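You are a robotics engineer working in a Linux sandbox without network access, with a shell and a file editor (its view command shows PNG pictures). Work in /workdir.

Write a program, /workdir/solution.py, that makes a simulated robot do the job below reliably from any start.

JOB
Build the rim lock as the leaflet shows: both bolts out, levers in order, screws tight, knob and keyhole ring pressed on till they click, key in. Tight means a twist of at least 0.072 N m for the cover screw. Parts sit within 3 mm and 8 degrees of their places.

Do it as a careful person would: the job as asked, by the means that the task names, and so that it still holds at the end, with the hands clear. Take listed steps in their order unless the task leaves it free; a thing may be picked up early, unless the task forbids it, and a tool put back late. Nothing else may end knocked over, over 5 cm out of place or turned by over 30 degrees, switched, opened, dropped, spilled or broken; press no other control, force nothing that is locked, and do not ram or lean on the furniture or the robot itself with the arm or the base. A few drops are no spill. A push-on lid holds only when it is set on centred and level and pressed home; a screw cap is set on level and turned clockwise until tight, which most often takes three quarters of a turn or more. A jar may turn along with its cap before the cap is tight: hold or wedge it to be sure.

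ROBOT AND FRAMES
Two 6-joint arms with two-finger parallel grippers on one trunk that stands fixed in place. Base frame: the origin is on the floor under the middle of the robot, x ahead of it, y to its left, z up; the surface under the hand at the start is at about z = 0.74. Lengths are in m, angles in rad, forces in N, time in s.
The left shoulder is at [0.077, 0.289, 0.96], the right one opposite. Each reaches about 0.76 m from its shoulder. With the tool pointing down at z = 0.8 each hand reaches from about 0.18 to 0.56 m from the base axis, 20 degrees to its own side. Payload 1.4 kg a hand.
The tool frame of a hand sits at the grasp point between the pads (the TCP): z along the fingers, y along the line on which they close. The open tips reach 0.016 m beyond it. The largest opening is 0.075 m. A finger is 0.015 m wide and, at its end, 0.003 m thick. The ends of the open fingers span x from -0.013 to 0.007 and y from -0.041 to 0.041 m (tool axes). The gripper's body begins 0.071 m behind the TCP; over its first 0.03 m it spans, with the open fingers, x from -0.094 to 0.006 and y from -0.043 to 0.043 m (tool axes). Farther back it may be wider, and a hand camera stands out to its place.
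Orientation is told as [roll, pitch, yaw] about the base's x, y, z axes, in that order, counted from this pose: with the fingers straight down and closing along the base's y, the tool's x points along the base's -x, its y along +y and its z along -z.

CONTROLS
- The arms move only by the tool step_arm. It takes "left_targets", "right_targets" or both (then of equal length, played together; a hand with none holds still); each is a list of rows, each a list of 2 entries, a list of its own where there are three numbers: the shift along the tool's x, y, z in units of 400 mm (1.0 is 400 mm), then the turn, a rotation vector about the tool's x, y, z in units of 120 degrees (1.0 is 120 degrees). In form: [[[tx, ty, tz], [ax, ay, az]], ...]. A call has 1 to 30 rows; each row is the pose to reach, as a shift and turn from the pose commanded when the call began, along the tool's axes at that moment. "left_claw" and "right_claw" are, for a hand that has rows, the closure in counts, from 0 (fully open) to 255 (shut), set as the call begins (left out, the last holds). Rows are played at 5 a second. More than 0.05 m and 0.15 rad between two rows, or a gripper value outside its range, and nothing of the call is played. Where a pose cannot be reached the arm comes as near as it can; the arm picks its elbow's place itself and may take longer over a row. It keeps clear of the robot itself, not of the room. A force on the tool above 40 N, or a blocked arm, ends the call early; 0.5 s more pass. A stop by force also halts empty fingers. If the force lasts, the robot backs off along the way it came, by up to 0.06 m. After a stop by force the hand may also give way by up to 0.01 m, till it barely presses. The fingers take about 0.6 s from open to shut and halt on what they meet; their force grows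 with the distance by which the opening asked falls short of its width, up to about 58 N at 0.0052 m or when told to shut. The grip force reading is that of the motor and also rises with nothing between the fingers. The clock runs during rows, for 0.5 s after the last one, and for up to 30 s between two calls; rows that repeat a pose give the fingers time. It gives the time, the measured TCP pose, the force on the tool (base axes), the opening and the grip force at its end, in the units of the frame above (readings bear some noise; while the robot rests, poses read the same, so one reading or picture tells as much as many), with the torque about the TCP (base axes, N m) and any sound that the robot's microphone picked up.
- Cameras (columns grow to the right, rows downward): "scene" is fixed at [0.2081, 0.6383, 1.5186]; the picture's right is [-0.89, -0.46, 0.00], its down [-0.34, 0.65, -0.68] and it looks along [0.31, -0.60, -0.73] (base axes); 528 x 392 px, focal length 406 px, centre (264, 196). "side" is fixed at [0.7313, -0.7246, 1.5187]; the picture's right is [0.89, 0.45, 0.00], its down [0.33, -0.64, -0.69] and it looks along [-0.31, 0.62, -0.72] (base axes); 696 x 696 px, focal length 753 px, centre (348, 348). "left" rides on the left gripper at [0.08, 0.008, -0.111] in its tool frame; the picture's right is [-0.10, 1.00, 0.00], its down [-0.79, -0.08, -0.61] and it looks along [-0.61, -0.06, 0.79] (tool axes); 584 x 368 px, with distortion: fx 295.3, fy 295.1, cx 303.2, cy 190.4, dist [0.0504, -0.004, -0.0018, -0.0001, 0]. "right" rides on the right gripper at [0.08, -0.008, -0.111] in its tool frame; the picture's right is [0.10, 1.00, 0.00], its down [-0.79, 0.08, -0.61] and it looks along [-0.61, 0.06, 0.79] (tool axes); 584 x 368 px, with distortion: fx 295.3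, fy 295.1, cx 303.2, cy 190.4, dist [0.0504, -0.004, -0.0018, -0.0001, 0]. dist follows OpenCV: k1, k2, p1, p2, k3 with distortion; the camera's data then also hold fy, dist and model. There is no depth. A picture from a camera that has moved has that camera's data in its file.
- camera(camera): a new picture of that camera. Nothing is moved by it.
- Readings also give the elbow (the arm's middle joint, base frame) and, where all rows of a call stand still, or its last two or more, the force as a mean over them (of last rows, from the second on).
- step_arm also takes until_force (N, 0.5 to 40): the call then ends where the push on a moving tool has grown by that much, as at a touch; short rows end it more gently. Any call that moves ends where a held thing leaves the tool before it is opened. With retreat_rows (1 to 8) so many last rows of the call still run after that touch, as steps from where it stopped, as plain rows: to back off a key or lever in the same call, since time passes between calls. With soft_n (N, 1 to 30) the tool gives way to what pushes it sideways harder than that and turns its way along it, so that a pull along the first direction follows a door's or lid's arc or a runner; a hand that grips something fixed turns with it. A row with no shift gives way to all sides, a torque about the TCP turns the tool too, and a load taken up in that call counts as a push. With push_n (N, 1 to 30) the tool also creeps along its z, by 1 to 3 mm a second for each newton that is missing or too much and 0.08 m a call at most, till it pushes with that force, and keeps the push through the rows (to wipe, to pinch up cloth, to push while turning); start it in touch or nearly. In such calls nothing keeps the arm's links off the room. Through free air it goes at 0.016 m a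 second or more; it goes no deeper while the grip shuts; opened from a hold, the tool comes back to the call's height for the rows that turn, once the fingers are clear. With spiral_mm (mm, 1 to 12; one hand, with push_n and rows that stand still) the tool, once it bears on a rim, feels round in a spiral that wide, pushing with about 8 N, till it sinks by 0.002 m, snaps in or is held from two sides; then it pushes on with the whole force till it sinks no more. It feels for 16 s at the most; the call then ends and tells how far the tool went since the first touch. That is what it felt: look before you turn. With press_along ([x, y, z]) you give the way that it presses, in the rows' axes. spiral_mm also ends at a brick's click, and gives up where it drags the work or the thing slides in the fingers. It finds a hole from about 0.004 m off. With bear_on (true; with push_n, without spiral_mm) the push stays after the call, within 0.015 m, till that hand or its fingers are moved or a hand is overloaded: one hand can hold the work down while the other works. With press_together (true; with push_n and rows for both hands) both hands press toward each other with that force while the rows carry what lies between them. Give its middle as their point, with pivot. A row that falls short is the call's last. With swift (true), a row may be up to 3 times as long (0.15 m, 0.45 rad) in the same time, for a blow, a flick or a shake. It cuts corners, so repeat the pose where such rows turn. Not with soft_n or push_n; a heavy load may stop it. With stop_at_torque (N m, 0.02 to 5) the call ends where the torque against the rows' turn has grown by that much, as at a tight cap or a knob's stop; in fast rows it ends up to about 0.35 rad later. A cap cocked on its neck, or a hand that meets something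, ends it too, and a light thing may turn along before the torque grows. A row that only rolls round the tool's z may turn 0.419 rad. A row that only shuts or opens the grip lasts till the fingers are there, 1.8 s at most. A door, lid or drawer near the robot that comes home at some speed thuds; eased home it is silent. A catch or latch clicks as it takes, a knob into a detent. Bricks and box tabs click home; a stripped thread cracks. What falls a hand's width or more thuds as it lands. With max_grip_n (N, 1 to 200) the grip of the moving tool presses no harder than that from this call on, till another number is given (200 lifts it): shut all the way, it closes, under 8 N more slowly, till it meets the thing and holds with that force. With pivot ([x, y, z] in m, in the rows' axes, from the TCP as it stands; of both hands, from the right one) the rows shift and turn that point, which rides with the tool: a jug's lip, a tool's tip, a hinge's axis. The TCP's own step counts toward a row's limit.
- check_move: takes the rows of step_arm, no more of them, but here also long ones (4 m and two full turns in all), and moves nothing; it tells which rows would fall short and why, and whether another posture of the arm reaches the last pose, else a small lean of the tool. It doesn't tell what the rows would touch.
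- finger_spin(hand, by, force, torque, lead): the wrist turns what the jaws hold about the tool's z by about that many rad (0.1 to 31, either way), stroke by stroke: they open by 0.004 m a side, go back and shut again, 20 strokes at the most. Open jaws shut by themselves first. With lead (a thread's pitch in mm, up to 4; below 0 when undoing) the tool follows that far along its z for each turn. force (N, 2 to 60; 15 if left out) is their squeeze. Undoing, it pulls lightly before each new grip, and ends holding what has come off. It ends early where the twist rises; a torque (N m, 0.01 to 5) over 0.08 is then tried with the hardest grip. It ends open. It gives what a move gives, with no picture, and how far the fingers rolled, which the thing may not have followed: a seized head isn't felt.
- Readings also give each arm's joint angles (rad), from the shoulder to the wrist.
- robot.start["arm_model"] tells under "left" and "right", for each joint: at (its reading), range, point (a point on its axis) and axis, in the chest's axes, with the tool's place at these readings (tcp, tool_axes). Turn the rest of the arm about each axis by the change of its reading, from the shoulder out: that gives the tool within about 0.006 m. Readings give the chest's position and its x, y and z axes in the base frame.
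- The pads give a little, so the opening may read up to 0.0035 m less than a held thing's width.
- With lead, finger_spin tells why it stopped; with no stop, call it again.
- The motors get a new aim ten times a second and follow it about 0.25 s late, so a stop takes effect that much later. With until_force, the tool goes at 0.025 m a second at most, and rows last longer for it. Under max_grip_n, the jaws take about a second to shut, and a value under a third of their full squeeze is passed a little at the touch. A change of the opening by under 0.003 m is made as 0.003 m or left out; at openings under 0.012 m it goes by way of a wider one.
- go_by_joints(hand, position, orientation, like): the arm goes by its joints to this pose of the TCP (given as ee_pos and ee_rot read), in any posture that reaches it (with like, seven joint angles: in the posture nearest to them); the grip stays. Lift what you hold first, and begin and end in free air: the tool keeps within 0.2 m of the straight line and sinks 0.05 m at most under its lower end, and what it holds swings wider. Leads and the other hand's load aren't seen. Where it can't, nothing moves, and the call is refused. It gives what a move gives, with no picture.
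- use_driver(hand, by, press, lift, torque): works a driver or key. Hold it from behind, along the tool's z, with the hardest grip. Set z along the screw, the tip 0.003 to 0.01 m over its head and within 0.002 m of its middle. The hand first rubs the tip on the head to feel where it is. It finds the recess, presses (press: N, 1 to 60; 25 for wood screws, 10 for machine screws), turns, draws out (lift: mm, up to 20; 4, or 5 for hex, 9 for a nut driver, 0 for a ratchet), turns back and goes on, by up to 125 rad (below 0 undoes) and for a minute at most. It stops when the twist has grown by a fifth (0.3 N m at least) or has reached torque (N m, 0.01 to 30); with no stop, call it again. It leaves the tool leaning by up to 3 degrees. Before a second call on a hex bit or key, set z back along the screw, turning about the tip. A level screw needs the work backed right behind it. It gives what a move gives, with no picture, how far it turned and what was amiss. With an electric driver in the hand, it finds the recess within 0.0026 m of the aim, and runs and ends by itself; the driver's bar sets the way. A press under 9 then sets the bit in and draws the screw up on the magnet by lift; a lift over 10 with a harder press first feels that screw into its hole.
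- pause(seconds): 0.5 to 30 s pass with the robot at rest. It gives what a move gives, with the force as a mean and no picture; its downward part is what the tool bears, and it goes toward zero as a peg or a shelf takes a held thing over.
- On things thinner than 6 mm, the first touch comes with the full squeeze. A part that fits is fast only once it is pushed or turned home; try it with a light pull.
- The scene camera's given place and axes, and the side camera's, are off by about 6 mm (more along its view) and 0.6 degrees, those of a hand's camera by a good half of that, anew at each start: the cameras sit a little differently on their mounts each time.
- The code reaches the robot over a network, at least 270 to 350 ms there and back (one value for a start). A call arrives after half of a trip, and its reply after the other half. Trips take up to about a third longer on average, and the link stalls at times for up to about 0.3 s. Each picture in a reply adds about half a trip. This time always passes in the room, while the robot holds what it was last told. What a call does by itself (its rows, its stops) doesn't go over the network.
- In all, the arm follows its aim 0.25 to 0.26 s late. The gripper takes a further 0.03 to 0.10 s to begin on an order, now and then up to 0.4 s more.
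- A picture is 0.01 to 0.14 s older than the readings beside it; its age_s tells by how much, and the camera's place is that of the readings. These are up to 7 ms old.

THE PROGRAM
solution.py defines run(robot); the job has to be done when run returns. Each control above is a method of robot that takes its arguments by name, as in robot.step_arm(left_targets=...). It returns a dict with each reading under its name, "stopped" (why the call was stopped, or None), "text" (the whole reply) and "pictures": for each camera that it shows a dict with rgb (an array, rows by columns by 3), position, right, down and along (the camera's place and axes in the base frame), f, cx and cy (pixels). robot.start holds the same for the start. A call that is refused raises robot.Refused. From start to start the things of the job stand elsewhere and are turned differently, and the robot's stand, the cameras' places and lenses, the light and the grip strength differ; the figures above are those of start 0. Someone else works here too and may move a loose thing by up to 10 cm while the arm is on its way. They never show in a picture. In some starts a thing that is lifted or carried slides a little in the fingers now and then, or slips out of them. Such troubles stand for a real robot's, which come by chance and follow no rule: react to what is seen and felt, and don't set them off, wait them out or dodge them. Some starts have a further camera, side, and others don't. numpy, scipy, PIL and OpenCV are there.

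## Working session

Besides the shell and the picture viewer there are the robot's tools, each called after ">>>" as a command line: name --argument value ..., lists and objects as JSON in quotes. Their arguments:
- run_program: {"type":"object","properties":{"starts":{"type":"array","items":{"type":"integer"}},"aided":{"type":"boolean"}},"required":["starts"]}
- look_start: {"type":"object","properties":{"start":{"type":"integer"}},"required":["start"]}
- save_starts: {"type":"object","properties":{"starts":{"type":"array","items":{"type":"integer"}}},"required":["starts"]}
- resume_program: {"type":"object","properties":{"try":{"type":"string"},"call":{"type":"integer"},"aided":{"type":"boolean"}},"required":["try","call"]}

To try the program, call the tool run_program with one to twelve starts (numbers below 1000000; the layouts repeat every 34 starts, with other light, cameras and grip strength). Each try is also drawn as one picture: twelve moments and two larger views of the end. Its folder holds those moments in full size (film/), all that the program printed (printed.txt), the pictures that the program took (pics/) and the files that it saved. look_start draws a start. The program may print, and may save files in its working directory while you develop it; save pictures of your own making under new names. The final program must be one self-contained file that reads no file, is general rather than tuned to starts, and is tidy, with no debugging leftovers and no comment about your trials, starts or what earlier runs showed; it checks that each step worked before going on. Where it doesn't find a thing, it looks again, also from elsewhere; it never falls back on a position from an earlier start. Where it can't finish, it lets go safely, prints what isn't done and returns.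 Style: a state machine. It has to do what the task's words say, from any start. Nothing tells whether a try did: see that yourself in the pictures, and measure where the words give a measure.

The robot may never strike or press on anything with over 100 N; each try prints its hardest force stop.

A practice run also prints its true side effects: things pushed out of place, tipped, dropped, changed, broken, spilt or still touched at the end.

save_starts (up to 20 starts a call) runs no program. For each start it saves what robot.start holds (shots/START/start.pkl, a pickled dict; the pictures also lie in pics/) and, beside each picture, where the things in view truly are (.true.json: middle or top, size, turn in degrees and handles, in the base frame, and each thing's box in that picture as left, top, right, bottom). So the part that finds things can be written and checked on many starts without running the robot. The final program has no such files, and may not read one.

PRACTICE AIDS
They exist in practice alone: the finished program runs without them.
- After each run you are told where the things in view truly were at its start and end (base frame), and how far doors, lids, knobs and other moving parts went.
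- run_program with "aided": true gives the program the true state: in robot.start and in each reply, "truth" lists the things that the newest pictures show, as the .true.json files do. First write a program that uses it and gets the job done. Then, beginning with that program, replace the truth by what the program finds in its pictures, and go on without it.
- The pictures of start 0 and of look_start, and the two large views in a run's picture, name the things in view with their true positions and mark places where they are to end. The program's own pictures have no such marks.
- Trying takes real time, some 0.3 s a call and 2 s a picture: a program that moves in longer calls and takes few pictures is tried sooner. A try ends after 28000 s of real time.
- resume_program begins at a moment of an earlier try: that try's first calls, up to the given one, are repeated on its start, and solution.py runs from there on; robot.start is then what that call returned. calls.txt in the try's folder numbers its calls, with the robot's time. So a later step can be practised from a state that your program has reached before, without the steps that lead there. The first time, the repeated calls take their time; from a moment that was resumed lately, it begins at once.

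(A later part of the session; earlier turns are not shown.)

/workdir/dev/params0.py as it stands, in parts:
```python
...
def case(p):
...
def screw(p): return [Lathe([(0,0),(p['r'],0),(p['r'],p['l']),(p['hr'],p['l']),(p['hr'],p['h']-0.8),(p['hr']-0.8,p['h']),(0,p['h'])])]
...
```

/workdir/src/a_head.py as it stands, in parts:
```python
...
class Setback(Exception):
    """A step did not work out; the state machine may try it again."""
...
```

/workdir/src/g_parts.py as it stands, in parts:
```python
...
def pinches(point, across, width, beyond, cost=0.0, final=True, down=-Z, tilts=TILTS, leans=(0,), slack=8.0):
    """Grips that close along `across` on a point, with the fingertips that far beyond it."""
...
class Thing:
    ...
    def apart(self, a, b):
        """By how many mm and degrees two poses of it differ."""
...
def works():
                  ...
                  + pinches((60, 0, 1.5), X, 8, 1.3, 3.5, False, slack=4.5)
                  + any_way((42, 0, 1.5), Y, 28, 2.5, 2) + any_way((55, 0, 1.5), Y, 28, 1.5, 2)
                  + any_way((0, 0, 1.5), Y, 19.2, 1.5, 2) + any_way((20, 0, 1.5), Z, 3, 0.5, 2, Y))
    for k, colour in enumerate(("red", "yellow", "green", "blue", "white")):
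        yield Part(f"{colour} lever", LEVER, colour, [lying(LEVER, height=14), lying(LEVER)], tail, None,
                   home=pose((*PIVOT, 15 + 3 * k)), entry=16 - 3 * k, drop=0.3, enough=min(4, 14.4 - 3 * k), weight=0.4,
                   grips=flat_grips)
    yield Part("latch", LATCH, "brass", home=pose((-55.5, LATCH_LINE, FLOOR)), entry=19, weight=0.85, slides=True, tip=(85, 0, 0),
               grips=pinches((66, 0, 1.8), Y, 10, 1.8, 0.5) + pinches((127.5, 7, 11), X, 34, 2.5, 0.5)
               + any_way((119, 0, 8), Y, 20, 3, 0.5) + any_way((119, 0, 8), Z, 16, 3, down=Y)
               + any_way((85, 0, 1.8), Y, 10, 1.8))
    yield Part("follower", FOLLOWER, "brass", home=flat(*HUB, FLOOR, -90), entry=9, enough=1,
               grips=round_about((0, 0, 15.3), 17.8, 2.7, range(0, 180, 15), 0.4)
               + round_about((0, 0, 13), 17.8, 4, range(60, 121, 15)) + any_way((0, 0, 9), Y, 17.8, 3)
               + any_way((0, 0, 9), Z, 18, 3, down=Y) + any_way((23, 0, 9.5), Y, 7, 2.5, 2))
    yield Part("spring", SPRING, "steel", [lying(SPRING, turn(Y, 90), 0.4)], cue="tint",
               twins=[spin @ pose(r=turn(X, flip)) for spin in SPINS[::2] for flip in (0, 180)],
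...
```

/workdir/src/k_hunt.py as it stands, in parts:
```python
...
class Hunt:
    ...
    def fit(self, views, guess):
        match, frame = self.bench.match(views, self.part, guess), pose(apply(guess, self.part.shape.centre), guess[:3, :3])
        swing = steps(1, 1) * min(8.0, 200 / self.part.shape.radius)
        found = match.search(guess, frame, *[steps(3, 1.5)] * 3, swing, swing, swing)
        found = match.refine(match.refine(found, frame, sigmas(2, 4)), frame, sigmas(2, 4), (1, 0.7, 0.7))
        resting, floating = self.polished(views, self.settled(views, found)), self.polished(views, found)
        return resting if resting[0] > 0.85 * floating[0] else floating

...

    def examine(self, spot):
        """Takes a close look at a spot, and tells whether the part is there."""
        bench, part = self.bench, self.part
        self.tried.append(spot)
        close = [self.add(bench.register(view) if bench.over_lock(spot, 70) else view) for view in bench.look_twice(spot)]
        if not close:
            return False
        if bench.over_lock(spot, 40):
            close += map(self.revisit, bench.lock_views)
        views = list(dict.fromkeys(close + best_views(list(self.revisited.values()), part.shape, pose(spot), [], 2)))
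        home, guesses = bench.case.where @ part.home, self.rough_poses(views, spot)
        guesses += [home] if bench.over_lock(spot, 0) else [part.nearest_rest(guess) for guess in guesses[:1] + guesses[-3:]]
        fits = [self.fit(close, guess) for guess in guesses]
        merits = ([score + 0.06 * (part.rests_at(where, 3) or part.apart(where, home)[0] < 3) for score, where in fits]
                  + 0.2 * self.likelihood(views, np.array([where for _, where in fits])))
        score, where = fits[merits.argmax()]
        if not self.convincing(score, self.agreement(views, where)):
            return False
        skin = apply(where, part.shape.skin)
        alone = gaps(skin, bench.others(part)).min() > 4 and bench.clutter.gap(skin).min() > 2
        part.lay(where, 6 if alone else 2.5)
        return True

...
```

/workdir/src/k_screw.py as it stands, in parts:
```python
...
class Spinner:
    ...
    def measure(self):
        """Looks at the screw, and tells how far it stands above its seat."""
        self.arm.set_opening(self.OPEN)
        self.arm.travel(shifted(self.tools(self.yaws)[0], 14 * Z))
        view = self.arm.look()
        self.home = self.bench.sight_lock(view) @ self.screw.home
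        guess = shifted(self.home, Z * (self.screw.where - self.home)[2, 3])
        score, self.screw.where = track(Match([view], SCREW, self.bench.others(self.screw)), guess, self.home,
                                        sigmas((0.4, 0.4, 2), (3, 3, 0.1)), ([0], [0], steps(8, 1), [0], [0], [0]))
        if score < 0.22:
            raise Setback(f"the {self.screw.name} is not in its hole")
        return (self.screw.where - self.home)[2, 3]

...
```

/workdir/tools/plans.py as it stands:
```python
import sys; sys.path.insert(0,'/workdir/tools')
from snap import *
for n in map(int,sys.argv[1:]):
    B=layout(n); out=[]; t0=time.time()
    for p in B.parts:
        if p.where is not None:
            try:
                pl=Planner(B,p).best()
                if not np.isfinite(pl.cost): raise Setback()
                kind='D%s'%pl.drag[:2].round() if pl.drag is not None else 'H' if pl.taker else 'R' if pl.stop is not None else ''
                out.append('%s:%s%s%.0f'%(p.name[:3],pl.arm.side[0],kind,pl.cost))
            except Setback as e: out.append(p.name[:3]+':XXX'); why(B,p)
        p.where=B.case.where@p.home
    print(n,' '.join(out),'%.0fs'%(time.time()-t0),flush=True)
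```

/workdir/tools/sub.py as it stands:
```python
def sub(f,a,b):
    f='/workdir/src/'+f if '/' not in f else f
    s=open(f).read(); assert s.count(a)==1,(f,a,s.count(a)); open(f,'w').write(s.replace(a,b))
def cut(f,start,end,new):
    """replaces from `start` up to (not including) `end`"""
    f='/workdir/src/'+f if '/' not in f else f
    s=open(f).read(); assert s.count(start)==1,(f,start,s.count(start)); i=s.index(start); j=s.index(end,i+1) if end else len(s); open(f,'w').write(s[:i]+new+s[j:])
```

```bash
cd /workdir && grep -h -B1 "CONVINCING.*screw" runs/04[0-6]*/log.txt | grep -v "^--" | cut -c1-200 | head -80
```

```text
 651 1800.7     travel left 11.8 s [0.5 3.1 -4.6][-0.1 0.5 0.5]
 653 1802.2    CONVINCING first screw score 0.30 agreement 0.64
 678 1867.9     travel left 11.6 s [0.0 1.6 -4.1][0.2 0.3 0.3]
 680 1869.5    CONVINCING first screw score 0.34 agreement 0.65
 712 1960.6     travel left 11.6 s [-0.6 2.5 -3.5][-0.1 0.6 0.2]
 714 1962.3    CONVINCING first screw score 0.33 agreement 0.69
 746 2141.9     travel left 11.6 s [-0.9 3.9 -5.3][-0.0 0.4 0.4]
 748 2143.5    CONVINCING first screw score 0.27 agreement 0.69
 809 2299.1     travel left 4.1 s [0.2 1.9 -2.4][-0.2 0.2 0.3]
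 811 2300.6    CONVINCING first screw score 0.26 agreement 0.47
 879 2467.0    track v[876, 879] SCREW score 0.56 moved [-0.0 -1.0 2.8][-0.3 0.2 -0.0]
 879 2467.0    CONVINCING first screw score 0.56 agreement 0.83
 920 2577.3    track v[917, 920] SCREW score 0.42 moved [-1.0 0.5 0.5][-0.5 -0.7 -0.0]
 920 2577.3    CONVINCING second screw score 0.42 agreement 0.38
 684 1802.3    track v[684] COVER score 0.53 moved [-1.5 0.4 -0.6][0.0 -0.2 0.2]
 684 1802.3    CONVINCING first screw score 0.15 agreement 0.81
 710 1979.5     travel right 5.3 s [0.8 -1.6 1.3][0.5 -0.2 -0.4]
 712 1981.0    CONVINCING first screw score 0.12 agreement 0.07
 751 2094.4    track v[751] COVER score 0.53 moved [-1.5 0.3 -0.6][0.0 -0.2 0.2]
 751 2094.4    CONVINCING first screw score 0.03 agreement -0.09
 755 2107.3     travel right 4.0 s [-1.3 -0.2 -2.8][-0.5 0.1 0.5]
 757 2108.8    CONVINCING first screw score 0.01 agreement 0.16
 762 2127.2     travel right 9.6 s [-1.5 -0.1 -2.6][-0.1 0.3 0.6]
 764 2128.6    CONVINCING first screw score 0.02 agreement 0.01
 824 2285.3     travel right 4.8 s [-0.8 0.4 0.1][-0.2 -0.3 0.3]
 826 2286.8    CONVINCING first screw score 0.11 agreement 0.95
 849 2350.3     travel right 3.9 s [0.7 -2.4 0.4][0.3 0.3 -0.7]
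 851 2351.8    CONVINCING first screw score 0.16 agreement -0.11
 855 2363.2     travel right 4.9 s [-0.9 0.1 -2.8][-0.5 0.2 0.3]
 857 2364.7    CONVINCING first screw score 0.10 agreement 0.00
 889 2460.3     travel right 5.7 s [-0.2 -2.7 -4.0][-0.4 0.5 -0.5]
 891 2461.8    CONVINCING first screw score 0.02 agreement 0.12
 897 2478.5    track v[897] COVER score 0.53 moved [-1.3 0.4 -0.6][0.0 -0.2 0.2]
 897 2478.5    CONVINCING first screw score 0.09 agreement 0.60
 930 2575.9    track v[930] COVER score 0.54 moved [-1.1 0.2 -0.5][-0.0 -0.1 0.2]
 930 2575.9    CONVINCING first screw score 0.15 agreement 0.68
 968 2690.0    track v[968] COVER score 0.54 moved [-1.7 0.4 -0.6][-0.0 -0.2 0.2]
 968 2690.0    CONVINCING first screw score 0.15 agreement 0.68
1009 2812.2    track v[1009] COVER score 0.54 moved [-1.4 0.2 -0.6][-0.0 -0.2 0.2]
1009 2812.2    CONVINCING first screw score 0.16 agreement 0.59
1048 2929.0    track v[1048] COVER score 0.54 moved [-1.5 0.3 -0.6][0.0 -0.2 0.2]
1048 2929.0    CONVINCING first screw score 0.15 agreement 0.73
1083 3026.7    track v[1083] COVER score 0.56 moved [-1.2 0.4 -0.6][0.0 -0.1 0.2]
1083 3026.7    CONVINCING first screw score 0.13 agreement 0.62
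1122 3144.3    track v[1122] COVER score 0.54 moved [-1.2 0.9 -0.1][-0.0 -0.0 0.1]
1122 3144.3    CONVINCING first screw score 0.28 agreement 0.49
 849 2336.0    track v[846, 849] SCREW score 0.57 moved [0.8 -0.5 2.8][-0.3 0.1 -0.0]
 849 2336.0    CONVINCING first screw score 0.57 agreement 0.51
 908 2481.9     travel left 4.6 s [0.9 -0.7 -1.0][0.2 0.2 -0.5]
 910 2483.3    CONVINCING second screw score 0.27 agreement 0.39
1009 2719.4    track v[1006, 1009] SCREW score 0.54 moved [1.0 2.7 3.1][2.7 0.7 3.1]
1009 2719.4    CONVINCING second screw score 0.54 agreement 0.67
1029 2763.6    track v[1029] COVER score 0.53 moved [-0.0 -1.2 -0.4][-0.2 0.4 0.1]
1029 2763.6    CONVINCING second screw score 0.38 agreement 0.01
1068 2869.1    track v[1065, 1068] SCREW score 0.06 moved [-0.3 0.4 0.1][-0.1 -0.1 0.0]
1068 2869.1    CONVINCING second screw score 0.06 agreement 0.00
1088 2913.3    track v[1088] COVER score 0.53 moved [0.3 -0.6 -0.7][-0.1 0.4 -0.3]
1088 2913.3    CONVINCING second screw score 0.42 agreement 0.07
1130 3040.2    track v[1127, 1130] SCREW score 0.41 moved [0.3 1.1 0.5][-0.5 0.2 -0.0]
1130 3040.2    CONVINCING second screw score 0.41 agreement 0.38
 650 1730.6    track v[647, 650] SCREW score 0.57 moved [-0.1 -1.1 3.4][-0.4 0.3 -0.0]
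 650 1730.6    CONVINCING first screw score 0.57 agreement 0.80
 679 1808.0     travel left 4.9 s [-1.3 -0.8 -0.2][0.2 -0.4 -0.4]
 681 1809.5    CONVINCING second screw score 0.14 agreement 0.08
 710 1928.0     travel left 7.9 s [-0.6 -0.4 0.2][0.0 -0.0 -0.3]
 712 1942.2    CONVINCING second screw score 0.07 agreement 0.04
 716 1992.3     travel left 4.9 s [0.6 0.3 -1.0][-0.0 0.6 0.1]
 718 1993.7    CONVINCING second screw score 0.06 agreement -0.03
 722 2007.5     travel left 5.3 s [-0.7 -1.3 2.3][-0.1 -0.4 -0.4]
 724 2009.0    CONVINCING second screw score 0.06 agreement 0.09
 784 2168.1    track v[784] COVER score 0.40 moved [1.9 -0.1 -0.3][-0.2 0.1 0.0]
 784 2168.1    CONVINCING second screw score 0.05 agreement 0.07
 792 2196.4    track v[792] COVER score 0.55 moved [-1.1 0.9 0.2][0.1 -0.0 0.0]
 792 2196.4    CONVINCING second screw score 0.06 agreement 0.02
 800 2228.1    track v[800] COVER score 0.00 moved [0.0 0.0 0.0][0.0 0.0 0.0]
 800 2228.1    CONVINCING second screw score 0.10 agreement -0.15
 897 2485.9     travel left 4.6 s [-1.0 -0.1 0.6][0.1 -0.4 -0.5]
 899 2487.4    CONVINCING second screw score 0.08 agreement 0.00
 905 2501.6    track v[905] COVER score 0.37 moved [0.9 -0.7 0.1][0.1 0.0 0.0]
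 905 2501.6    CONVINCING second screw score 0.15 agreement -0.10
```

```bash
cd /workdir && grep -n "SCREW\|CONVINCING\|finger_spin\|== " runs/045_start131/log.txt | cut -c1-330 | head -24; grep -n "real" runs/045_start131/log.txt | tail -1
```

```text
1: 674    0.0 == check first screw (real 1 s, cpu 3 s)
8: 683 1768.5    track v[680, 683] SCREW score 0.63 moved [0.3 -0.3 3.1][0.0 0.1 0.0]
9: 683 1768.5    CONVINCING first screw score 0.63 agreement 0.67
10: 683 1768.5 == next_part first screw (real 17 s, cpu 3 s)
11: 683 1768.5 == choose second screw (real 17 s, cpu 3 s)
13: 683 1768.5 == pick second screw (real 17 s, cpu 4 s)
16: 688 1783.8    track v[688] SCREW score 0.45 moved [-0.9 0.8 -0.3][0.0 0.0 2.7]
18: 691 1788.6    track v[691] SCREW score 0.50 moved [-0.4 0.2 -0.2][0.0 0.0 -1.5]
23: 696 1799.1    track v[696] SCREW score 0.38 moved [-0.2 0.1 -0.4][0.5 0.6 -0.1]
24: 699 1803.1    track v[699] SCREW score 0.40 moved [-0.0 0.1 -0.7][0.9 0.9 -0.1]
25: 699 1803.1 == fit second screw (real 46 s, cpu 4 s)
27: 703 1815.1    track v[703] SCREW score 0.53 moved [-0.2 -0.7 -0.1][0.5 -0.0 -0.1]
30: 706 1819.8    track v[706] SCREW score 0.51 moved [-0.3 -0.8 -0.1][0.2 0.1 -0.2]
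37: 712 1837.6 == fasten second screw (real 137 s, cpu 5 s)
38: 712 1837.6 == screw_down second screw (real 137 s, cpu 5 s)
42: 716 1844.3    track v[716] SCREW score 0.56 moved [0.2 0.4 -0.4][-1.4 0.7 -0.0]
68: 782 2020.7    track v[782] SCREW score 0.62 moved [0.7 -0.3 -2.5][1.0 2.4 -0.0]
84: 818 2124.1    track v[818] SCREW score 0.64 moved [0.7 -0.1 -0.3][0.5 3.0 -0.0]
87: 820 2140.9    <finger_spin {'hand': 'left', 'by': 2.0, 'force': 20, 'torque': 0.1, 'lead': 0.7}> fingers rolled: 0.471 | strokes: 2 | stopped: the twist at the wrist rose to the torque asked for {}
88: 821 2142.3 == check second screw (real 1375 s, cpu 6 s)
94: 830 2157.3    track v[827, 830] SCREW score 0.64 moved [0.3 1.0 -0.4][-0.3 0.2 0.0]
95: 830 2157.3    CONVINCING second screw score 0.64 agreement 0.49
96: 830 2157.3 == next_part second screw (real 1384 s, cpu 7 s)
97: 830 2157.3 == choose spindle (real 1384 s, cpu 7 s)
443:1188 3125.3 == finish None (real 3331 s, cpu 34 s)
```

```bash
cd /workdir && cat > /tmp/e3.py <<'EOF'
import sys; sys.path.insert(0,'/workdir/tools')
from sub import *
sub('k_hunt.py','''    def examine(self, spot):''','''    def is_decoy(self, score, where):
        """An empty hole looks a little like the screw that belongs in it."""
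        seats = [self.bench.case.where @ part.home for part in self.bench.parts if part.finish == "screw"]
        return self.part.finish == "screw" and score < 0.43 and min(self.part.apart(where, seat)[0] for seat in seats) < 8

    def examine(self, spot):''')
sub('k_hunt.py','''        fits = [self.fit(close, guess) for guess in guesses]
''','''        fits = [self.fit(close, guess) for guess in guesses]
        fits = [(0 if self.is_decoy(score, where) else score, where) for score, where in fits]
''')
sub('k_screw.py','''        if score < 0.22:
            raise Setback(f"the {self.screw.name} is not in its hole")
        return (self.screw.where - self.home)[2, 3]''','''        height = (self.screw.where - self.home)[2, 3]
        if score < 0.28 or height < -2.5:
            raise Setback(f"the {self.screw.name} is not in its hole")
        return height''')
sub('g_parts.py','''grips=pinches((66, 0, 1.8), Y, 10, 1.8, 0.5)''','''grips=pinches((66, 0, 1.8), Y, 10, 1.8, 0.8)''')
EOF
python3 /tmp/e3.py; export OMP_NUM_THREADS=1; cat tools/layouts.py | head -50; (timeout 500 python3 tools/plans.py $(seq 0 16) > /tmp/plans_a.txt 2>&1 &  timeout 500 python3 tools/plans.py $(seq 17 33) > /tmp/plans_b.txt 2>&1; wait); cat /tmp/plans_a.txt /tmp/plans_b.txt | sed 's/dea:.*whi:[a-zA-Z0-9]* //' | cut -c1-230
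```

```text
from offline import *
CASES=pickle.load(open('/workdir/dev/cases.pkl','rb')); CASES[23]=(520,-95,90); CASES[29]=(450,-140,90)
LEAF=pickle.load(open('/workdir/dev/leaflets.pkl','rb'))
def fake_clutter(n):
    c=Clutter.__new__(Clutter); b=LEAF[n].copy(); b[:,:150]&=False; b[:,-150:]&=False; b=ndimage.binary_dilation(b,iterations=3); c.low=np.array([150.,-600.])
    b[:25]=True; vars(c).update(__import__('oldclutter').upgrade(dict(low=c.low,to_any=1-b*1)))
    return c
def layout(n):
    r=R(); r.start=pickle.load(open(f'/workdir/shots/{n}/start.pkl','rb')); B=Bench([Arm(r,s) for s in('right','left')]); B.clutter=fake_clutter(n)
    rng=np.random.default_rng(n); T=truth(n); used=[]
    lev=[t for t in T if 'lever' in t['name']]; yaw=lev[0]['yaw']+180
    B.case.where=flat(*CASES[n][:2],TABLE,CASES[n][2])
    for p in B.parts:
        ts=[t for t in T if t['name']==NAMES.get(p.name,p.name.replace(' lever',' lock lever')) and t not in used]
        if not ts: continue
        t=ts[0]; used.append(t); y=t['yaw']+{'follower':90}.get(p.name,180)
        if p.name in('key','first screw','second screw'): y=rng.uniform(0,360)
        W=flat(0,0,TABLE,y)@p.rests[0]; d=np.array(t['centre'])*1000-apply(W,p.shape.centre)
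        p.where=shifted(W,d*(1,1,p.name in('cover','spindle')))
    B.rack.where=shifted(B.named['blue lever'].where,-14*Z); B.stand.where=shifted(B.named['spindle'].where,-4*Z)
    return B
def att(T): 
    z=T[:3,2]; return '%2.0f°'%np.degrees(np.arccos(-z[2]))
0 lat:r3 fol:r1 spr:r1 cov:r1 fir:lR7 sec:rR7 spi:l3 ros:l5 kno:l3 key:lH7 7s
1 lat:r5 fol:r1 spr:r3 cov:r1 fir:rR12 sec:lR8 spi:l2 ros:r2 kno:l3 key:lH7 7s
2 lat:r2 fol:r1 spr:r3 cov:r1 fir:l4 sec:lR8 spi:l2 ros:l4 kno:l2 key:lH9 6s
3 lat:r3 fol:r1 spr:r1 cov:r1 fir:lR7 sec:l3 spi:r2 ros:r2 kno:l3 key:rH9 6s
4 lat:l3 fol:r2 spr:r4 cov:r2 fir:l5 sec:r3 spi:l1 ros:l3 kno:l1 key:lH8 6s
5 lat:r3 fol:r1 spr:r4 cov:r3 fir:lR7 sec:lR7 spi:l2 ros:l5 kno:l3 key:rH10 7s
6 lat:r2 fol:r1 spr:r1 cov:r2 fir:lR8 sec:lR15 spi:r2 ros:lR6 kno:r2 key:rH8 7s
7 lat:r3 fol:r1 spr:r1 cov:r2 fir:r3 sec:l5 spi:l2 ros:l4 kno:l3 key:rH9 5s
8 lat:r5 fol:r1 spr:r4 cov:r3 fir:l3 sec:l4 spi:l1 ros:l2 kno:l2 key:lH7 5s
9 lat:r3 fol:r1 cov:r1 fir:rR9 sec:l3 spi:l2 ros:r2 key:r1 kno:l3 key:lH7 6s
10 lat:r2 fol:r4 spr:r3 cov:r2 fir:l4 sec:lR10 spi:l2 ros:l4 kno:l2 key:lH10 5s
11 lat:r3 fol:r1 spr:r1 cov:r1 fir:lR8 sec:r3 spi:r2 ros:l5 kno:r1 key:rH10 6s
12 lat:r3 fol:r1 spr:r4 cov:r1 fir:r3 sec:l4 spi:lR5 ros:r3 kno:lR4 key:lH7 5s
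13 lat:rR6 fol:r2 spr:l2 cov:r4 fir:lR8 sec:l4 spi:l1 ros:l2 kno:l2 key:lH9 6s
14 lat:r4 fol:r3 spr:r2 cov:r1 fir:lR8 sec:l3 spi:l1 ros:l3 kno:l1 key:rH10 6s
15 lat:r3 fol:r1 spr:r1 cov:r1 fir:lR7 sec:rR8 spi:l2 ros:l3 kno:l2 key:lH7 6s
16 lat:l3 fol:r1 spr:l2 cov:r1 fir:lR8 sec:l3 spi:l1 ros:l3 kno:l1 key:lH7 6s
17 lat:r2 fol:r1 spr:r8 cov:r1 fir:lR7 sec:l5 spi:r2 ros:l4 kno:r1 key:lH7 7s
18 lat:r3 fol:r1 spr:rD[ 22. -13.]4 cov:r1 fir:r3 sec:lR21 spi:lR5 ros:r5 kno:lR4 key:lH8 8s
19 lat:r3 fol:r1 spr:r1 cov:r1 fir:r3 sec:l4 spi:r2 ros:r2 kno:l4 key:lH7 4s
20 lat:rR6 fol:r3 spr:r2 cov:r1 fir:lR7 sec:l3 spi:l1 ros:l4 kno:l1 key:lH11 6s
  knob [749.  62. 764.] right own 8952 reach 0 0 table 0 leaflet 0 free 0 home 816 best leeway -57.3
  knob [749.  62. 764.] left own 8952 reach 114 114 table 12 leaflet 0 free 0 home 144 best leeway 14.8
21 lat:r3 fol:r0 spr:r1 cov:r2 fir:lR7 spi:r2 ros:r4 key:r0 kno:XXX key:lH8 7s
22 lat:r3 fol:r1 spr:r2 cov:r1 fir:l3 sec:l3 spi:l2 ros:l3 kno:l3 key:lH7 4s
23 lat:r4 fol:r1 spr:r2 cov:r1 fir:lR8 sec:lR9 spi:l3 ros:lD[-48.  27.]5 kno:l3 key:lH7 7s
24 lat:r2 fol:r1 spr:r1 cov:r2 fir:l5 sec:lR7 spi:l2 ros:r2 kno:l1 key:lH8 7s
25 lat:l4 fol:r1 spr:r2 cov:r1 fir:l5 sec:lR8 spi:l1 ros:l3 kno:l1 key:lH7 6s
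26 lat:r3 fol:r1 spr:r1 cov:r1 fir:lR8 sec:lR7 spi:lR5 ros:r2 kno:r2 key:lH7 8s
27 lat:r5 fol:r1 spr:r2 cov:r4 fir:lR9 sec:r4 spi:l2 ros:l4 kno:l3 key:lH7 5s
28 lat:r4 fol:r1 spr:r4 cov:r2 fir:rR23 sec:lR7 spi:l3 ros:lD[-90.   0.]6 kno:l3 key:lH7 6s
29 lat:r5 fol:l3 spr:r1 cov:r4 fir:lR10 sec:l3 spi:l3 ros:l5 kno:r1 key:lH8 6s
30 lat:r5 fol:r1 spr:r4 cov:r1 fir:lR7 sec:l3 spi:l3 ros:lD[-55.   0.]4 kno:l3 key:lH7 6s
31 lat:r2 fol:r1 spr:l1 cov:r3 fir:lR7 sec:l3 spi:l1 ros:l2 kno:l1 key:lH10 5s
32 lat:lR6 fol:r1 cov:r1 fir:l3 sec:lR7 spi:l1 ros:l2 key:r1 kno:l1 key:rH7 7s
33 lat:r2 fol:r1 spr:r2 cov:r1 fir:r3 sec:r4 spi:l2 ros:l3 kno:l2 key:lH8 5s
```

```bash
cd /workdir && free -m; cat /sys/fs/cgroup/memory.max 2>/dev/null; cat tools/dryall.py; grep -h "==" runs/046_start120/log.txt | awk '{print $(NF-1), $4,$5,$6}' | uniq -w3 | head -20; cat src/b_shape.py | sed -n 1,140p
```

```text
               total        used        free      shared  buff/cache   available
Mem:            3984         330        3366          13         531        3654
Swap:              0           0           0
"""dryall.py RUN CALL: plays the built solution.py (made with --resume RUN CALL) against a kinematic stand-in, to catch coding slips"""
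import sys,os,pickle,json,cv2,time
RUN_=sys.argv[1]; os.makedirs('/tmp/dry',exist_ok=True); os.chdir('/tmp/dry')
exec(compile(open('/workdir/solution.py').read(),'solution.py','exec'))
pic={s:dict(json.load(open(f'/workdir/runs/{RUN_}/pics/000_{s}.json')),rgb=cv2.imread(f'/workdir/runs/{RUN_}/pics/000_{s}.png')[:,:,::-1].copy()) for s in('left','right')}
class Dry:
    class Refused(Exception): pass
    start=None; P=None; t=0.0
    def init(s):
        if s.P is None: A=_JOB[0].bench.arms; s.P={a.side:a.aim.copy() for a in A}; s.op={a.side:a.opening/1000 for a in A}; s.A={a.side:a for a in A}
    def reply(s,text=''):
        s.init(); r=dict(stopped=None,text=text,time=s.t)
        for k,T in s.P.items():
            a=s.A[k]
            if a.weight: T=a.linkage.tool(a.linkage.joints(T)+a.droop(a.true_pose(T)))
            r[k+'_ee_pos']=T[:3,3]/1000; r[k+'_ee_rot']=Rotation.from_matrix(T[:3,:3]@HAND_DOWN).as_euler('xyz'); r[k+'_opening']=s.op[k]; r[k+'_wrist_force']=[0,0,0]
        return r
    def step_arm(s,**kw):
        s.init(); f=3 if kw.get('swift') else 1; json.dumps(kw)
        for k in s.P:
            if k+'_targets' in kw:
                T0=s.P[k]; assert len(kw[k+'_targets'])<=30; s.t+=.5+.2*len(kw[k+'_targets'])
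                for t,a in kw[k+'_targets']:
                    T=T0@pose(np.array(t)*400,rot(np.radians(np.array(a)*120))); assert np.linalg.norm((T-s.P[k])[:3,3])<50*f and angle_between(T,s.P[k])<8.6*f,(np.linalg.norm((T-s.P[k])[:3,3]),angle_between(T,s.P[k])); s.P[k]=T
            if k+'_claw' in kw:
                j=_JOB[0]; g=j.plan and (j.plan.taker_grip if j.plan.taker is s.A[k] else j.plan.grip)
                s.op[k]=max(.075*(1-kw[k+'_claw']/255),(g.width-.5)/1000 if g and kw[k+'_claw']==255 else 0, 0.008 if j.part and 'screw' in j.part.name and not j.hold else 0)
        return s.reply('heard: snap' if sys._getframe(4).f_code.co_name=='press' else '')
    def go_by_joints(s,**kw): json.dumps(kw); s.init(); s.P[kw['hand']]=s.A[kw['hand']].aim.copy(); return s.reply()
    def pause(s,**kw): s.t+=.5; return s.reply()
    def camera(s,camera): return dict(pictures={camera:pic[camera]},text='')
    def finger_spin(s,**kw): json.dumps(kw); return s.reply('fingers rolled: 0.3; rose to the torque')
_t=track
def track(match,guess,*a,**k): _t(match,guess,*a,**k); return 0.6,guess
_c=Hunt.convincing; Hunt.convincing=lambda s,a,b:_c(s,a,b) or True
_f=Hold.firm; Hold.firm=property(lambda s:True)
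_m=Spinner.measure if 'Spinner' in globals() else None
def measure(s): _m(s); s.n=getattr(s,'n',0)+1; return 3.0 if s.n==1 else 0.5
Spinner.measure=measure
run(Dry())
import resource; print('max RSS MB',resource.getrusage(resource.RUSAGE_SELF).ru_maxrss//1024)
228 survey None (real
442 next_part None (real
# ---------------------------------------------------------------- solid shapes

def arc(x, y, radius, start=0, end=360):
    count = max(3, int(abs(end - start) / 15) + 1)
    angles = np.radians(np.linspace(start, end, count))
    points = np.c_[x + radius * np.cos(angles), y + radius * np.sin(angles)]
    return [tuple(p) for p in (points[:-1] if abs(end - start) == 360 else points)]


def rect(x0, x1, y0, y1, radius=0.0):
    if not radius:
        return [(x0, y0), (x1, y0), (x1, y1), (x0, y1)]
    r = radius
    return (arc(x0 + r, y0 + r, r, 180, 270) + arc(x1 - r, y0 + r, r, 270, 360)
            + arc(x1 - r, y1 - r, r, 0, 90) + arc(x0 + r, y1 - r, r, 90, 180))


def encloses(loop, u, v):
    inside = np.zeros(np.broadcast(u, v).shape, bool)
    for (u0, v0), (u1, v1) in zip(loop, np.roll(loop, -1, 0)):
        if v0 != v1:
            inside ^= ((v0 > v) != (v1 > v)) & (u < u0 + (v - v0) * (u1 - u0) / (v1 - v0))
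    return inside


def sides(loop):
    """Yields each side of a loop with its outward normal and that of the side before."""
    ends = np.roll(loop, -1, 0)
    normals = unit((ends - loop)[:, ::-1] * (1, -1))
    return zip(loop, ends, normals, np.roll(normals, 1, 0))


def between(a, b, spacing=1.0):
    count = max(1, round(np.linalg.norm(b - a) / spacing))
    return a + (b - a) * ((np.arange(count) + 0.5) / count)[:, None]


def crease(a, b, normal, other):
    """Rows of point, tangent and the normals of the two faces that meet there."""
    a, b = np.asarray(a, float), np.asarray(b, float)
    return [np.r_[p, unit(b - a), normal, other] for p in between(a, b)]


class Prism:
    """An outline (anticlockwise) with holes, drawn out along z."""

    def __init__(self, outline, z0, z1, holes=()):
        self.loops = [np.array(outline, float)] + [np.array(h, float)[::-1] for h in holes]
        self.low = np.r_[self.loops[0].min(0), z0]
        self.high = np.r_[self.loops[0].max(0), z1]

    def contains(self, x, y, z):
        inside = np.logical_xor.reduce([encloses(loop, x, y) for loop in self.loops])
        return inside & (z > self.low[2]) & (z < self.high[2])

    def corners(self):
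        return np.array([(*p, z) for p in self.loops[0] for z in (self.low[2], self.high[2])])

    def creases(self):
        z0, z1 = self.low[2], self.high[2]
        rows = []
        for a, b, normal, before in itertools.chain(*map(sides, self.loops)):
            rows += crease([*a, z1], [*b, z1], [*normal, 0], Z)
            rows += crease([*a, z0], [*b, z0], [*normal, 0], -Z)
            if normal @ before < 0.8:
                rows += crease([*a, z0], [*a, z1], [*normal, 0], [*before, 0])
        return rows

    def horizon(self, eye):
        return np.zeros((0, 9))


class Lathe:
    """A profile of (radius, z), anticlockwise, swept round an upright axis."""

    def __init__(self, profile, x=0.0, y=0.0):
        self.profile = np.array(profile, float)
        self.centre = np.array([x, y, 0.0])
        radius = self.profile[:, 0].max()
        self.low = self.centre + (-radius, -radius, self.profile[:, 1].min())
        self.high = self.centre + (radius, radius, self.profile[:, 1].max())
        self.skin = np.array([[*p, *normal] for a, b, normal, _ in sides(self.profile)
                              for p in between(a, b) if abs(normal[0]) > 0.05 and p[0] > 0])
        self.bends = np.reshape(self.creases(sharp=False), (-1, 12))

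    def contains(self, x, y, z):
        return encloses(self.profile, np.hypot(x - self.centre[0], y - self.centre[1]) + 1e-6, z)

    def corners(self):
        return np.array([(*p, z) for radius, z in self.profile for p in arc(*self.centre[:2], radius)])

    def creases(self, sharp=True):
        rows = []
        for (radius, z), _, normal, before in sides(self.profile):
            if radius > 0 and (normal @ before < 0.85) == sharp:
                for a in np.linspace(0, 2 * np.pi, int(6.3 * radius) + 1, endpoint=False):
                    out = np.array([np.cos(a), np.sin(a), 0])
                    rows.append(np.r_[self.centre + out * radius + Z * z, -out[1], out[0], 0,
                                      out * normal[0] + Z * normal[1], out * before[0] + Z * before[1]])
        return rows

    def horizon(self, eye):
        """Rows of point, tangent and normal where the surface turns away from the eye."""
        sight = eye - self.bends[:, :3]
        bends = self.bends[(self.bends[:, 6:9] * sight).sum(1) * (self.bends[:, 9:] * sight).sum(1) < 0]
        eye = eye - self.centre
        radius, z, n_out, n_up = self.skin.T
        cosine = (radius * n_out + (z - eye[2]) * n_up) / (n_out * (np.hypot(*eye[:2]) + 1e-6))
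        keep = np.tile(np.abs(cosine) < 1, 2)
        swing = np.arccos(np.clip(cosine, -1, 1))
        a = (np.arctan2(eye[1], eye[0]) + np.r_[swing, -swing])[keep]
        radius, z, n_out, n_up = np.tile(self.skin, (2, 1))[keep].T[..., None]
        out = np.c_[np.cos(a), np.sin(a), 0 * a]
        points, normals = out * radius + Z * z, out * n_out + Z * n_up
        return np.vstack([np.c_[points + self.centre, unit(np.cross(normals, points - eye)), normals], bends[:, :9]])


class Wire:
    """A round wire along a line of closely spaced points."""

    def __init__(self, points, radius):
        self.points, self.radius = np.array(points), radius
        self.low, self.high = self.points.min(0) - radius, self.points.max(0) + radius

    def contains(self, x, y, z):
        return np.any([(x - a) ** 2 + (y - b) ** 2 + (z - c) ** 2 < self.radius ** 2
                       for a, b, c in self.points], axis=0)

    def corners(self):
        return self.points

    def creases(self):
        return []

    def horizon(self, eye):
        along = unit(np.gradient(self.points, axis=0))
        normals = unit(np.cross(along, eye - self.points))
        return np.vstack([np.c_[self.points + s * self.radius * normals, along, s * normals] for s in (1, -1)])
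```

```bash
cd /workdir && cat tools/cache.py tools/surveyed.py; sed -n 140,290p src/b_shape.py; ls dev/ /tmp/*.pkl 2>/dev/null | head -40
```

```text
"""calibrated survey views of a run, for working on the finder offline"""
import sys; sys.path.insert(0,'/workdir/tools')
from resurvey import *
def snaps(run): return sorted(int(os.path.basename(f)[:-4]) for f in glob.glob(f'/workdir/runs/{run}/snap/*.pkl'))
def load(run):
    for c in snaps(run):
        d=pickle.load(open(f'/workdir/runs/{run}/snap/{c}.pkl','rb'))
        if d['clutter']: break
    r=R(); r.start=d['start']=pickle.load(open(f'/workdir/runs/{run}/snap/0.pkl','rb'))['start']
    for s in('left','right'): r.start['pictures'][s]['rgb']=cv2.imread(f'/workdir/runs/{run}/pics/000_{s}.png')[:,:,::-1].copy()
    B=Job(r).bench
    nominal={a.side:a.mount.copy() for a in B.arms}; A={a.side:a for a in B.arms}
    for a,v in zip(B.arms,d['arms']): a.mount,a.errors=v['mount'],v['errors']
    last=min(r['vid'] for r in d['refs']['lock_views']); bench=[r['vid'] for r in d['refs']['bench_views']]
    calls={f:c for c,f in __import__('picfile')._map(run).items()}
    for p in pictures(run):
        p['call']=calls[p['file']]
        if p['call']>=last: break
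        a=A[p['side']]; p['rgb']=cv2.imread(p['file'])[:,:,::-1].copy()
        rd=camera_pose(p)@inv(nominal[a.side]); q=a.linkage.joints(rd)[0]; a.play_taken=np.clip(a.play_taken+a.swing-q,-a.PLAY,a.PLAY); a.swing=q
        v=View(p); v.arm,v.reading,v.shapes,v.vid=a,nudged(rd,np.r_[0,0,0,Z*a.play_taken],a.linkage.base),hand_shapes(75),p['call']; a.place(v); B.views.append(v)
    B.bench_views=[v for v in B.views if v.vid in bench]; B.old={k:t['where'] for k,t in d['things'].items()}
    for t in B.things: t.where=B.old.get(t.name)
    return B
RUNS=['035_start18','035_start21','035_start23','035_start28','035_start30','036_start102','036_start104','036_start105','036_start109','036_start110','036_start113']
if __name__=='__main__':
    for run in RUNS: B=load(run); print(run,len(B.views),len(B.bench_views),[k for k,w in B.old.items() if w is None])
"""surveyed.py RUN…: what the survey found, against the truth"""
import sys; sys.path.insert(0,'/workdir/tools')
from snap import *
from truth import truth
import glob,os
TN={'deadbolt':'brass deadbolt','latch':'bevelled brass bolt','follower':'brass follower','spring':'latch spring','cover':'black lock cover','first screw':'cover screw','second screw':'cover screw','spindle':'square spindle','rose':'brass knob rose','keyhole ring':'keyhole','knob':'white china knob','key':'long bit key'}
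for run in sys.argv[1:]:
    run=os.path.basename(run)
    calls=sorted(int(os.path.basename(f)[:-4]) for f in glob.glob(f'/workdir/runs/{run}/snap/*.pkl'))
    job=load_snap(run,calls[1]); B=job.bench
    T=truth(int(run.split('start')[1])%34); P={}
    for p in B.parts: P[p.name]=[np.array(t['centre'])*1000 for t in T if TN.get(p.name,p.name.replace(' lever',' lock lever')) in t['name']]
    pairs=[(P[p.name][0],p.middle) for p in B.parts if len(P[p.name])==1 and p.where is not None]
    a,b=(np.array([complex(*x[k][:2]) for x in pairs]) for k in(0,1)); ok=abs(b-a-np.median((b-a).real)-1j*np.median((b-a).imag))<15
    c=np.polyfit(a[ok],b[ok],1); f=lambda p:(lambda z:np.array([z.real,z.imag]))(np.polyval(c,complex(*p[:2])))
    print(run,calls[1],'driver',B.driver.where is not None and B.driver.middle[:2].round(),' '.join('%s:%s'%(p.name.replace(' lever','').replace(' ','_'),'None' if p.where is None else '?%s'%p.middle[:2].round() if not P[p.name] else round(min(np.linalg.norm(p.middle[:2]-f(q)) for q in P[p.name]))) for p in B.parts))

class Hull:
    """The convex hull of some points."""

    def __init__(self, points):
        self.hull = ConvexHull(points)
        self.low, self.high = self.hull.min_bound, self.hull.max_bound

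    def contains(self, x, y, z):
        return np.all([a * x + b * y + c * z + d < 0 for a, b, c, d in self.hull.equations], axis=0)

    def corners(self):
        return self.hull.points

    def creases(self):
        rows, hull = [], self.hull
        for i, neighbours in enumerate(hull.neighbors):
            for k, j in enumerate(neighbours):
                if i < j and hull.equations[i, :3] @ hull.equations[j, :3] < 0.85:
                    a, b = hull.points[np.delete(hull.simplices[i], k)]
                    rows += crease(a, b, hull.equations[i, :3], hull.equations[j, :3])
        return rows

    def horizon(self, eye):
        return np.zeros((0, 9))


def box(x0, x1, y0, y1, z0, z1):
    return Prism(rect(x0, x1, y0, y1), z0, z1)


def post(x, y, radius, z0, z1, bore=0.0, chamfer=0.0):
    top = [(radius, z1 - chamfer), (radius - chamfer, z1)] if chamfer else [(radius, z1)]
    return Lathe([(bore, z0), (radius, z0), *top, (bore, z1)], x, y)


class Shape:
    """A union of solids: its edges for the cameras, its voxels for hiding and clearance."""
    VOXEL = 0.5
    REACH = 12

    def __init__(self, *solids):
        self.solids = solids
        self.low = np.min([s.low for s in solids], axis=0)
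        self.high = np.max([s.high for s in solids], axis=0)
        self.centre = (self.low + self.high) / 2
        self.radius = np.linalg.norm(self.high - self.centre)
        self.origin = np.floor(self.low) - 1
        self.voxels = np.zeros((np.ceil(self.high + 1 - self.origin) / self.VOXEL).astype(int), bool)
        for solid in solids:
            first, last = (((v - self.origin) / self.VOXEL).astype(int) for v in (solid.low, solid.high))
            block = tuple(slice(a, b + 1) for a, b in zip(first, last))
            self.voxels[block] |= solid.contains(*[o + (i + 0.5) * self.VOXEL
                                                   for o, i in zip(self.origin, np.ogrid[block])])
        self.creases = self._outer_creases()
        self.corners = [solid.corners() for solid in solids]
        coarse = np.pad(self.voxels[::2, ::2, ::2], self.REACH)
        self.gaps = (ndimage.distance_transform_edt(~coarse) - 0.5).astype(np.float16)
        self.skin = np.argwhere(coarse & ~ndimage.binary_erosion(coarse)) - self.REACH + 0.25 + self.origin
        self.area = len(self.skin)
        self.skin = self.skin[np.random.default_rng(0).permutation(self.area)[:600]]

    def some(self, count):
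        """Points spread over the surface."""
        return self.skin[:count]

    def _outer_creases(self):
        """Keeps the ridges and furrows of the union and drops the seams between solids."""
        rows = np.array([row for solid in self.solids for row in solid.creases()]).reshape(-1, 12)
        points, a, b = rows[:, :3], rows[:, 6:9], rows[:, 9:]
        across, out = unit(a - b), unit(a + b)
        filled = [np.any([s.contains(*(points + 0.2 * d).T) for s in self.solids], axis=0)
                  for d in (out, across, -across)]
        ridge = ~filled[0] & ~filled[1] & ~filled[2]
        furrow_a, furrow_b = filled[0] & ~filled[1] & filled[2], filled[0] & filled[1] & ~filled[2]
        rows[furrow_a, 9:] *= -1
        rows[furrow_b, 6:9] *= -1
        return rows[ridge | furrow_a | furrow_b]

    def edges(self, eye):
        """Rows of point, tangent and outward direction of the edges that face the eye."""
        c = self.creases
        sight = unit(eye - c[:, :3])
        facing = np.maximum((c[:, 6:9] * sight).sum(1), (c[:, 9:] * sight).sum(1)) > 0.03
        c = c[facing]
        return np.vstack([np.c_[c[:, :6], unit(c[:, 6:9] + c[:, 9:])]] + [s.horizon(eye) for s in self.solids])

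    def hides(self, points, eye):
        """Tells which of the points the shape hides from the eye."""
        sight = unit(eye - points) + 1e-9
        spans = (np.array([self.low, self.high])[:, None] - points) / sight
        enter, leave = np.maximum(spans.min(0).max(1), 0.5), spans.max(0).min(1)
        hidden = enter < leave
        if hidden.any():
            steps = np.arange(0, (leave - enter)[hidden].max(), 0.8)
            depth = np.minimum(enter[hidden, None] + steps, leave[hidden, None])
            cells = (points[hidden, None] - self.origin + sight[hidden, None] * depth[..., None]) / self.VOXEL
            hidden[hidden] = self.voxels[tuple(cells.astype(np.int32).T)].any(0)
        return hidden

    def gap(self, points):
        """Distance of each point from the shape, cut off at REACH."""
        cells = np.rint(points - self.origin + self.REACH - 0.25).astype(int)
        near = ((cells >= 0) & (cells < self.gaps.shape)).all(-1)
        gaps = np.full(near.shape, float(self.REACH))
        gaps[near] = np.minimum(self.gaps[tuple(cells[near].T)], self.REACH)
        return gaps


class Sketch:
    """Lines that are always in plain sight."""

    def __init__(self, *lines):
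        self.rows = np.array([np.r_[p, unit(b - a), 0, 0, 0] for line in map(np.array, lines)
                              for a, b in zip(line, line[1:]) for p in between(a, b, 0.7)])

    def edges(self, eye):
        return self.rows

    def hides(self, points, eye):
        return np.zeros(len(points), bool)


class Group:
    """Some shapes, each at its pose, that move as one."""

    def __init__(self, *members):
        self.members = members

    def edges(self, eye):
        rows = [(shape.edges(apply(inv(where), eye)).reshape(-1, 3, 3), where) for shape, where in self.members]
        return np.vstack([r @ where[:3, :3].T + np.outer(X, where[:3, 3]) for r, where in rows]).reshape(-1, 9)

    def hides(self, points, eye):
        return np.any([shape.hides(apply(inv(where), points), apply(inv(where), eye)) for shape, where in self.members], axis=0)


def gaps(points, things):
    """The least distance of each point from some things, each given as a shape and its pose."""
    least = np.full(points.shape[:-1], float(Shape.REACH))
    low, high = (extreme(points.reshape(-1, 3), axis=0, initial=start) for extreme, start in ((np.min, 1e4), (np.max, -1e4)))
    for shape, where in things:
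        middle, radius = apply(where, shape.centre), shape.radius + Shape.REACH
        if np.linalg.norm(middle - np.clip(middle, low, high)) < radius:
            near = ((points - middle) ** 2).sum(-1) < radius ** 2
            least[near] = np.minimum(least[near], shape.gap(apply(inv(where), points[near])))
    return least


/tmp/D.pkl
/tmp/handp.pkl
/tmp/handp3.pkl
/tmp/hands.pkl
/tmp/steel1.pkl
/tmp/steel2.pkl

dev/:
cases.pkl
kin0.py
leaflets.pkl
params0.py
survey.py
wrap.py
x1.py
x10.py
x2.py
x3.py
x4.py
x5.py
x6.py
x7.py
x8.py
x9.py
```

```bash
cd /workdir && grep -n "materials" src/*.py dev/wrap.py tools/*.py | cut -c1-190
```

```text
src/d_view.py:31:        self.materials = None
src/e_find.py:33:def materials(view):
src/e_find.py:73:            view.materials = view.materials or materials(view)
src/e_find.py:75:            clear = ((view.materials["free"] > 0) & ~silhouette(view, known, 2)).astype(np.float32)
src/e_find.py:77:            shares = np.array([cv2.remap(view.materials[name], uv, None, cv2.INTER_LINEAR) for name in names])
src/k_hunt.py:37:        view.materials = materials(view)
src/k_hunt.py:38:        table, free, own = (view.materials[name] / np.float32(255) for name in ("table", "free", part.colour))
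src/k_hunt.py:53:        view.materials["sought"] = (127.5 + 127.5 * view.signs).astype(np.uint8)
tools/hunt.py:35:        ims.append(cv2.resize(v.materials['sought'][a[1]:b[1],a[0]:b[0]],ims[-1].shape[1::-1]))
tools/offline.py:21:    for v in V: v.arm.place(v); v.materials=materials(v)
```

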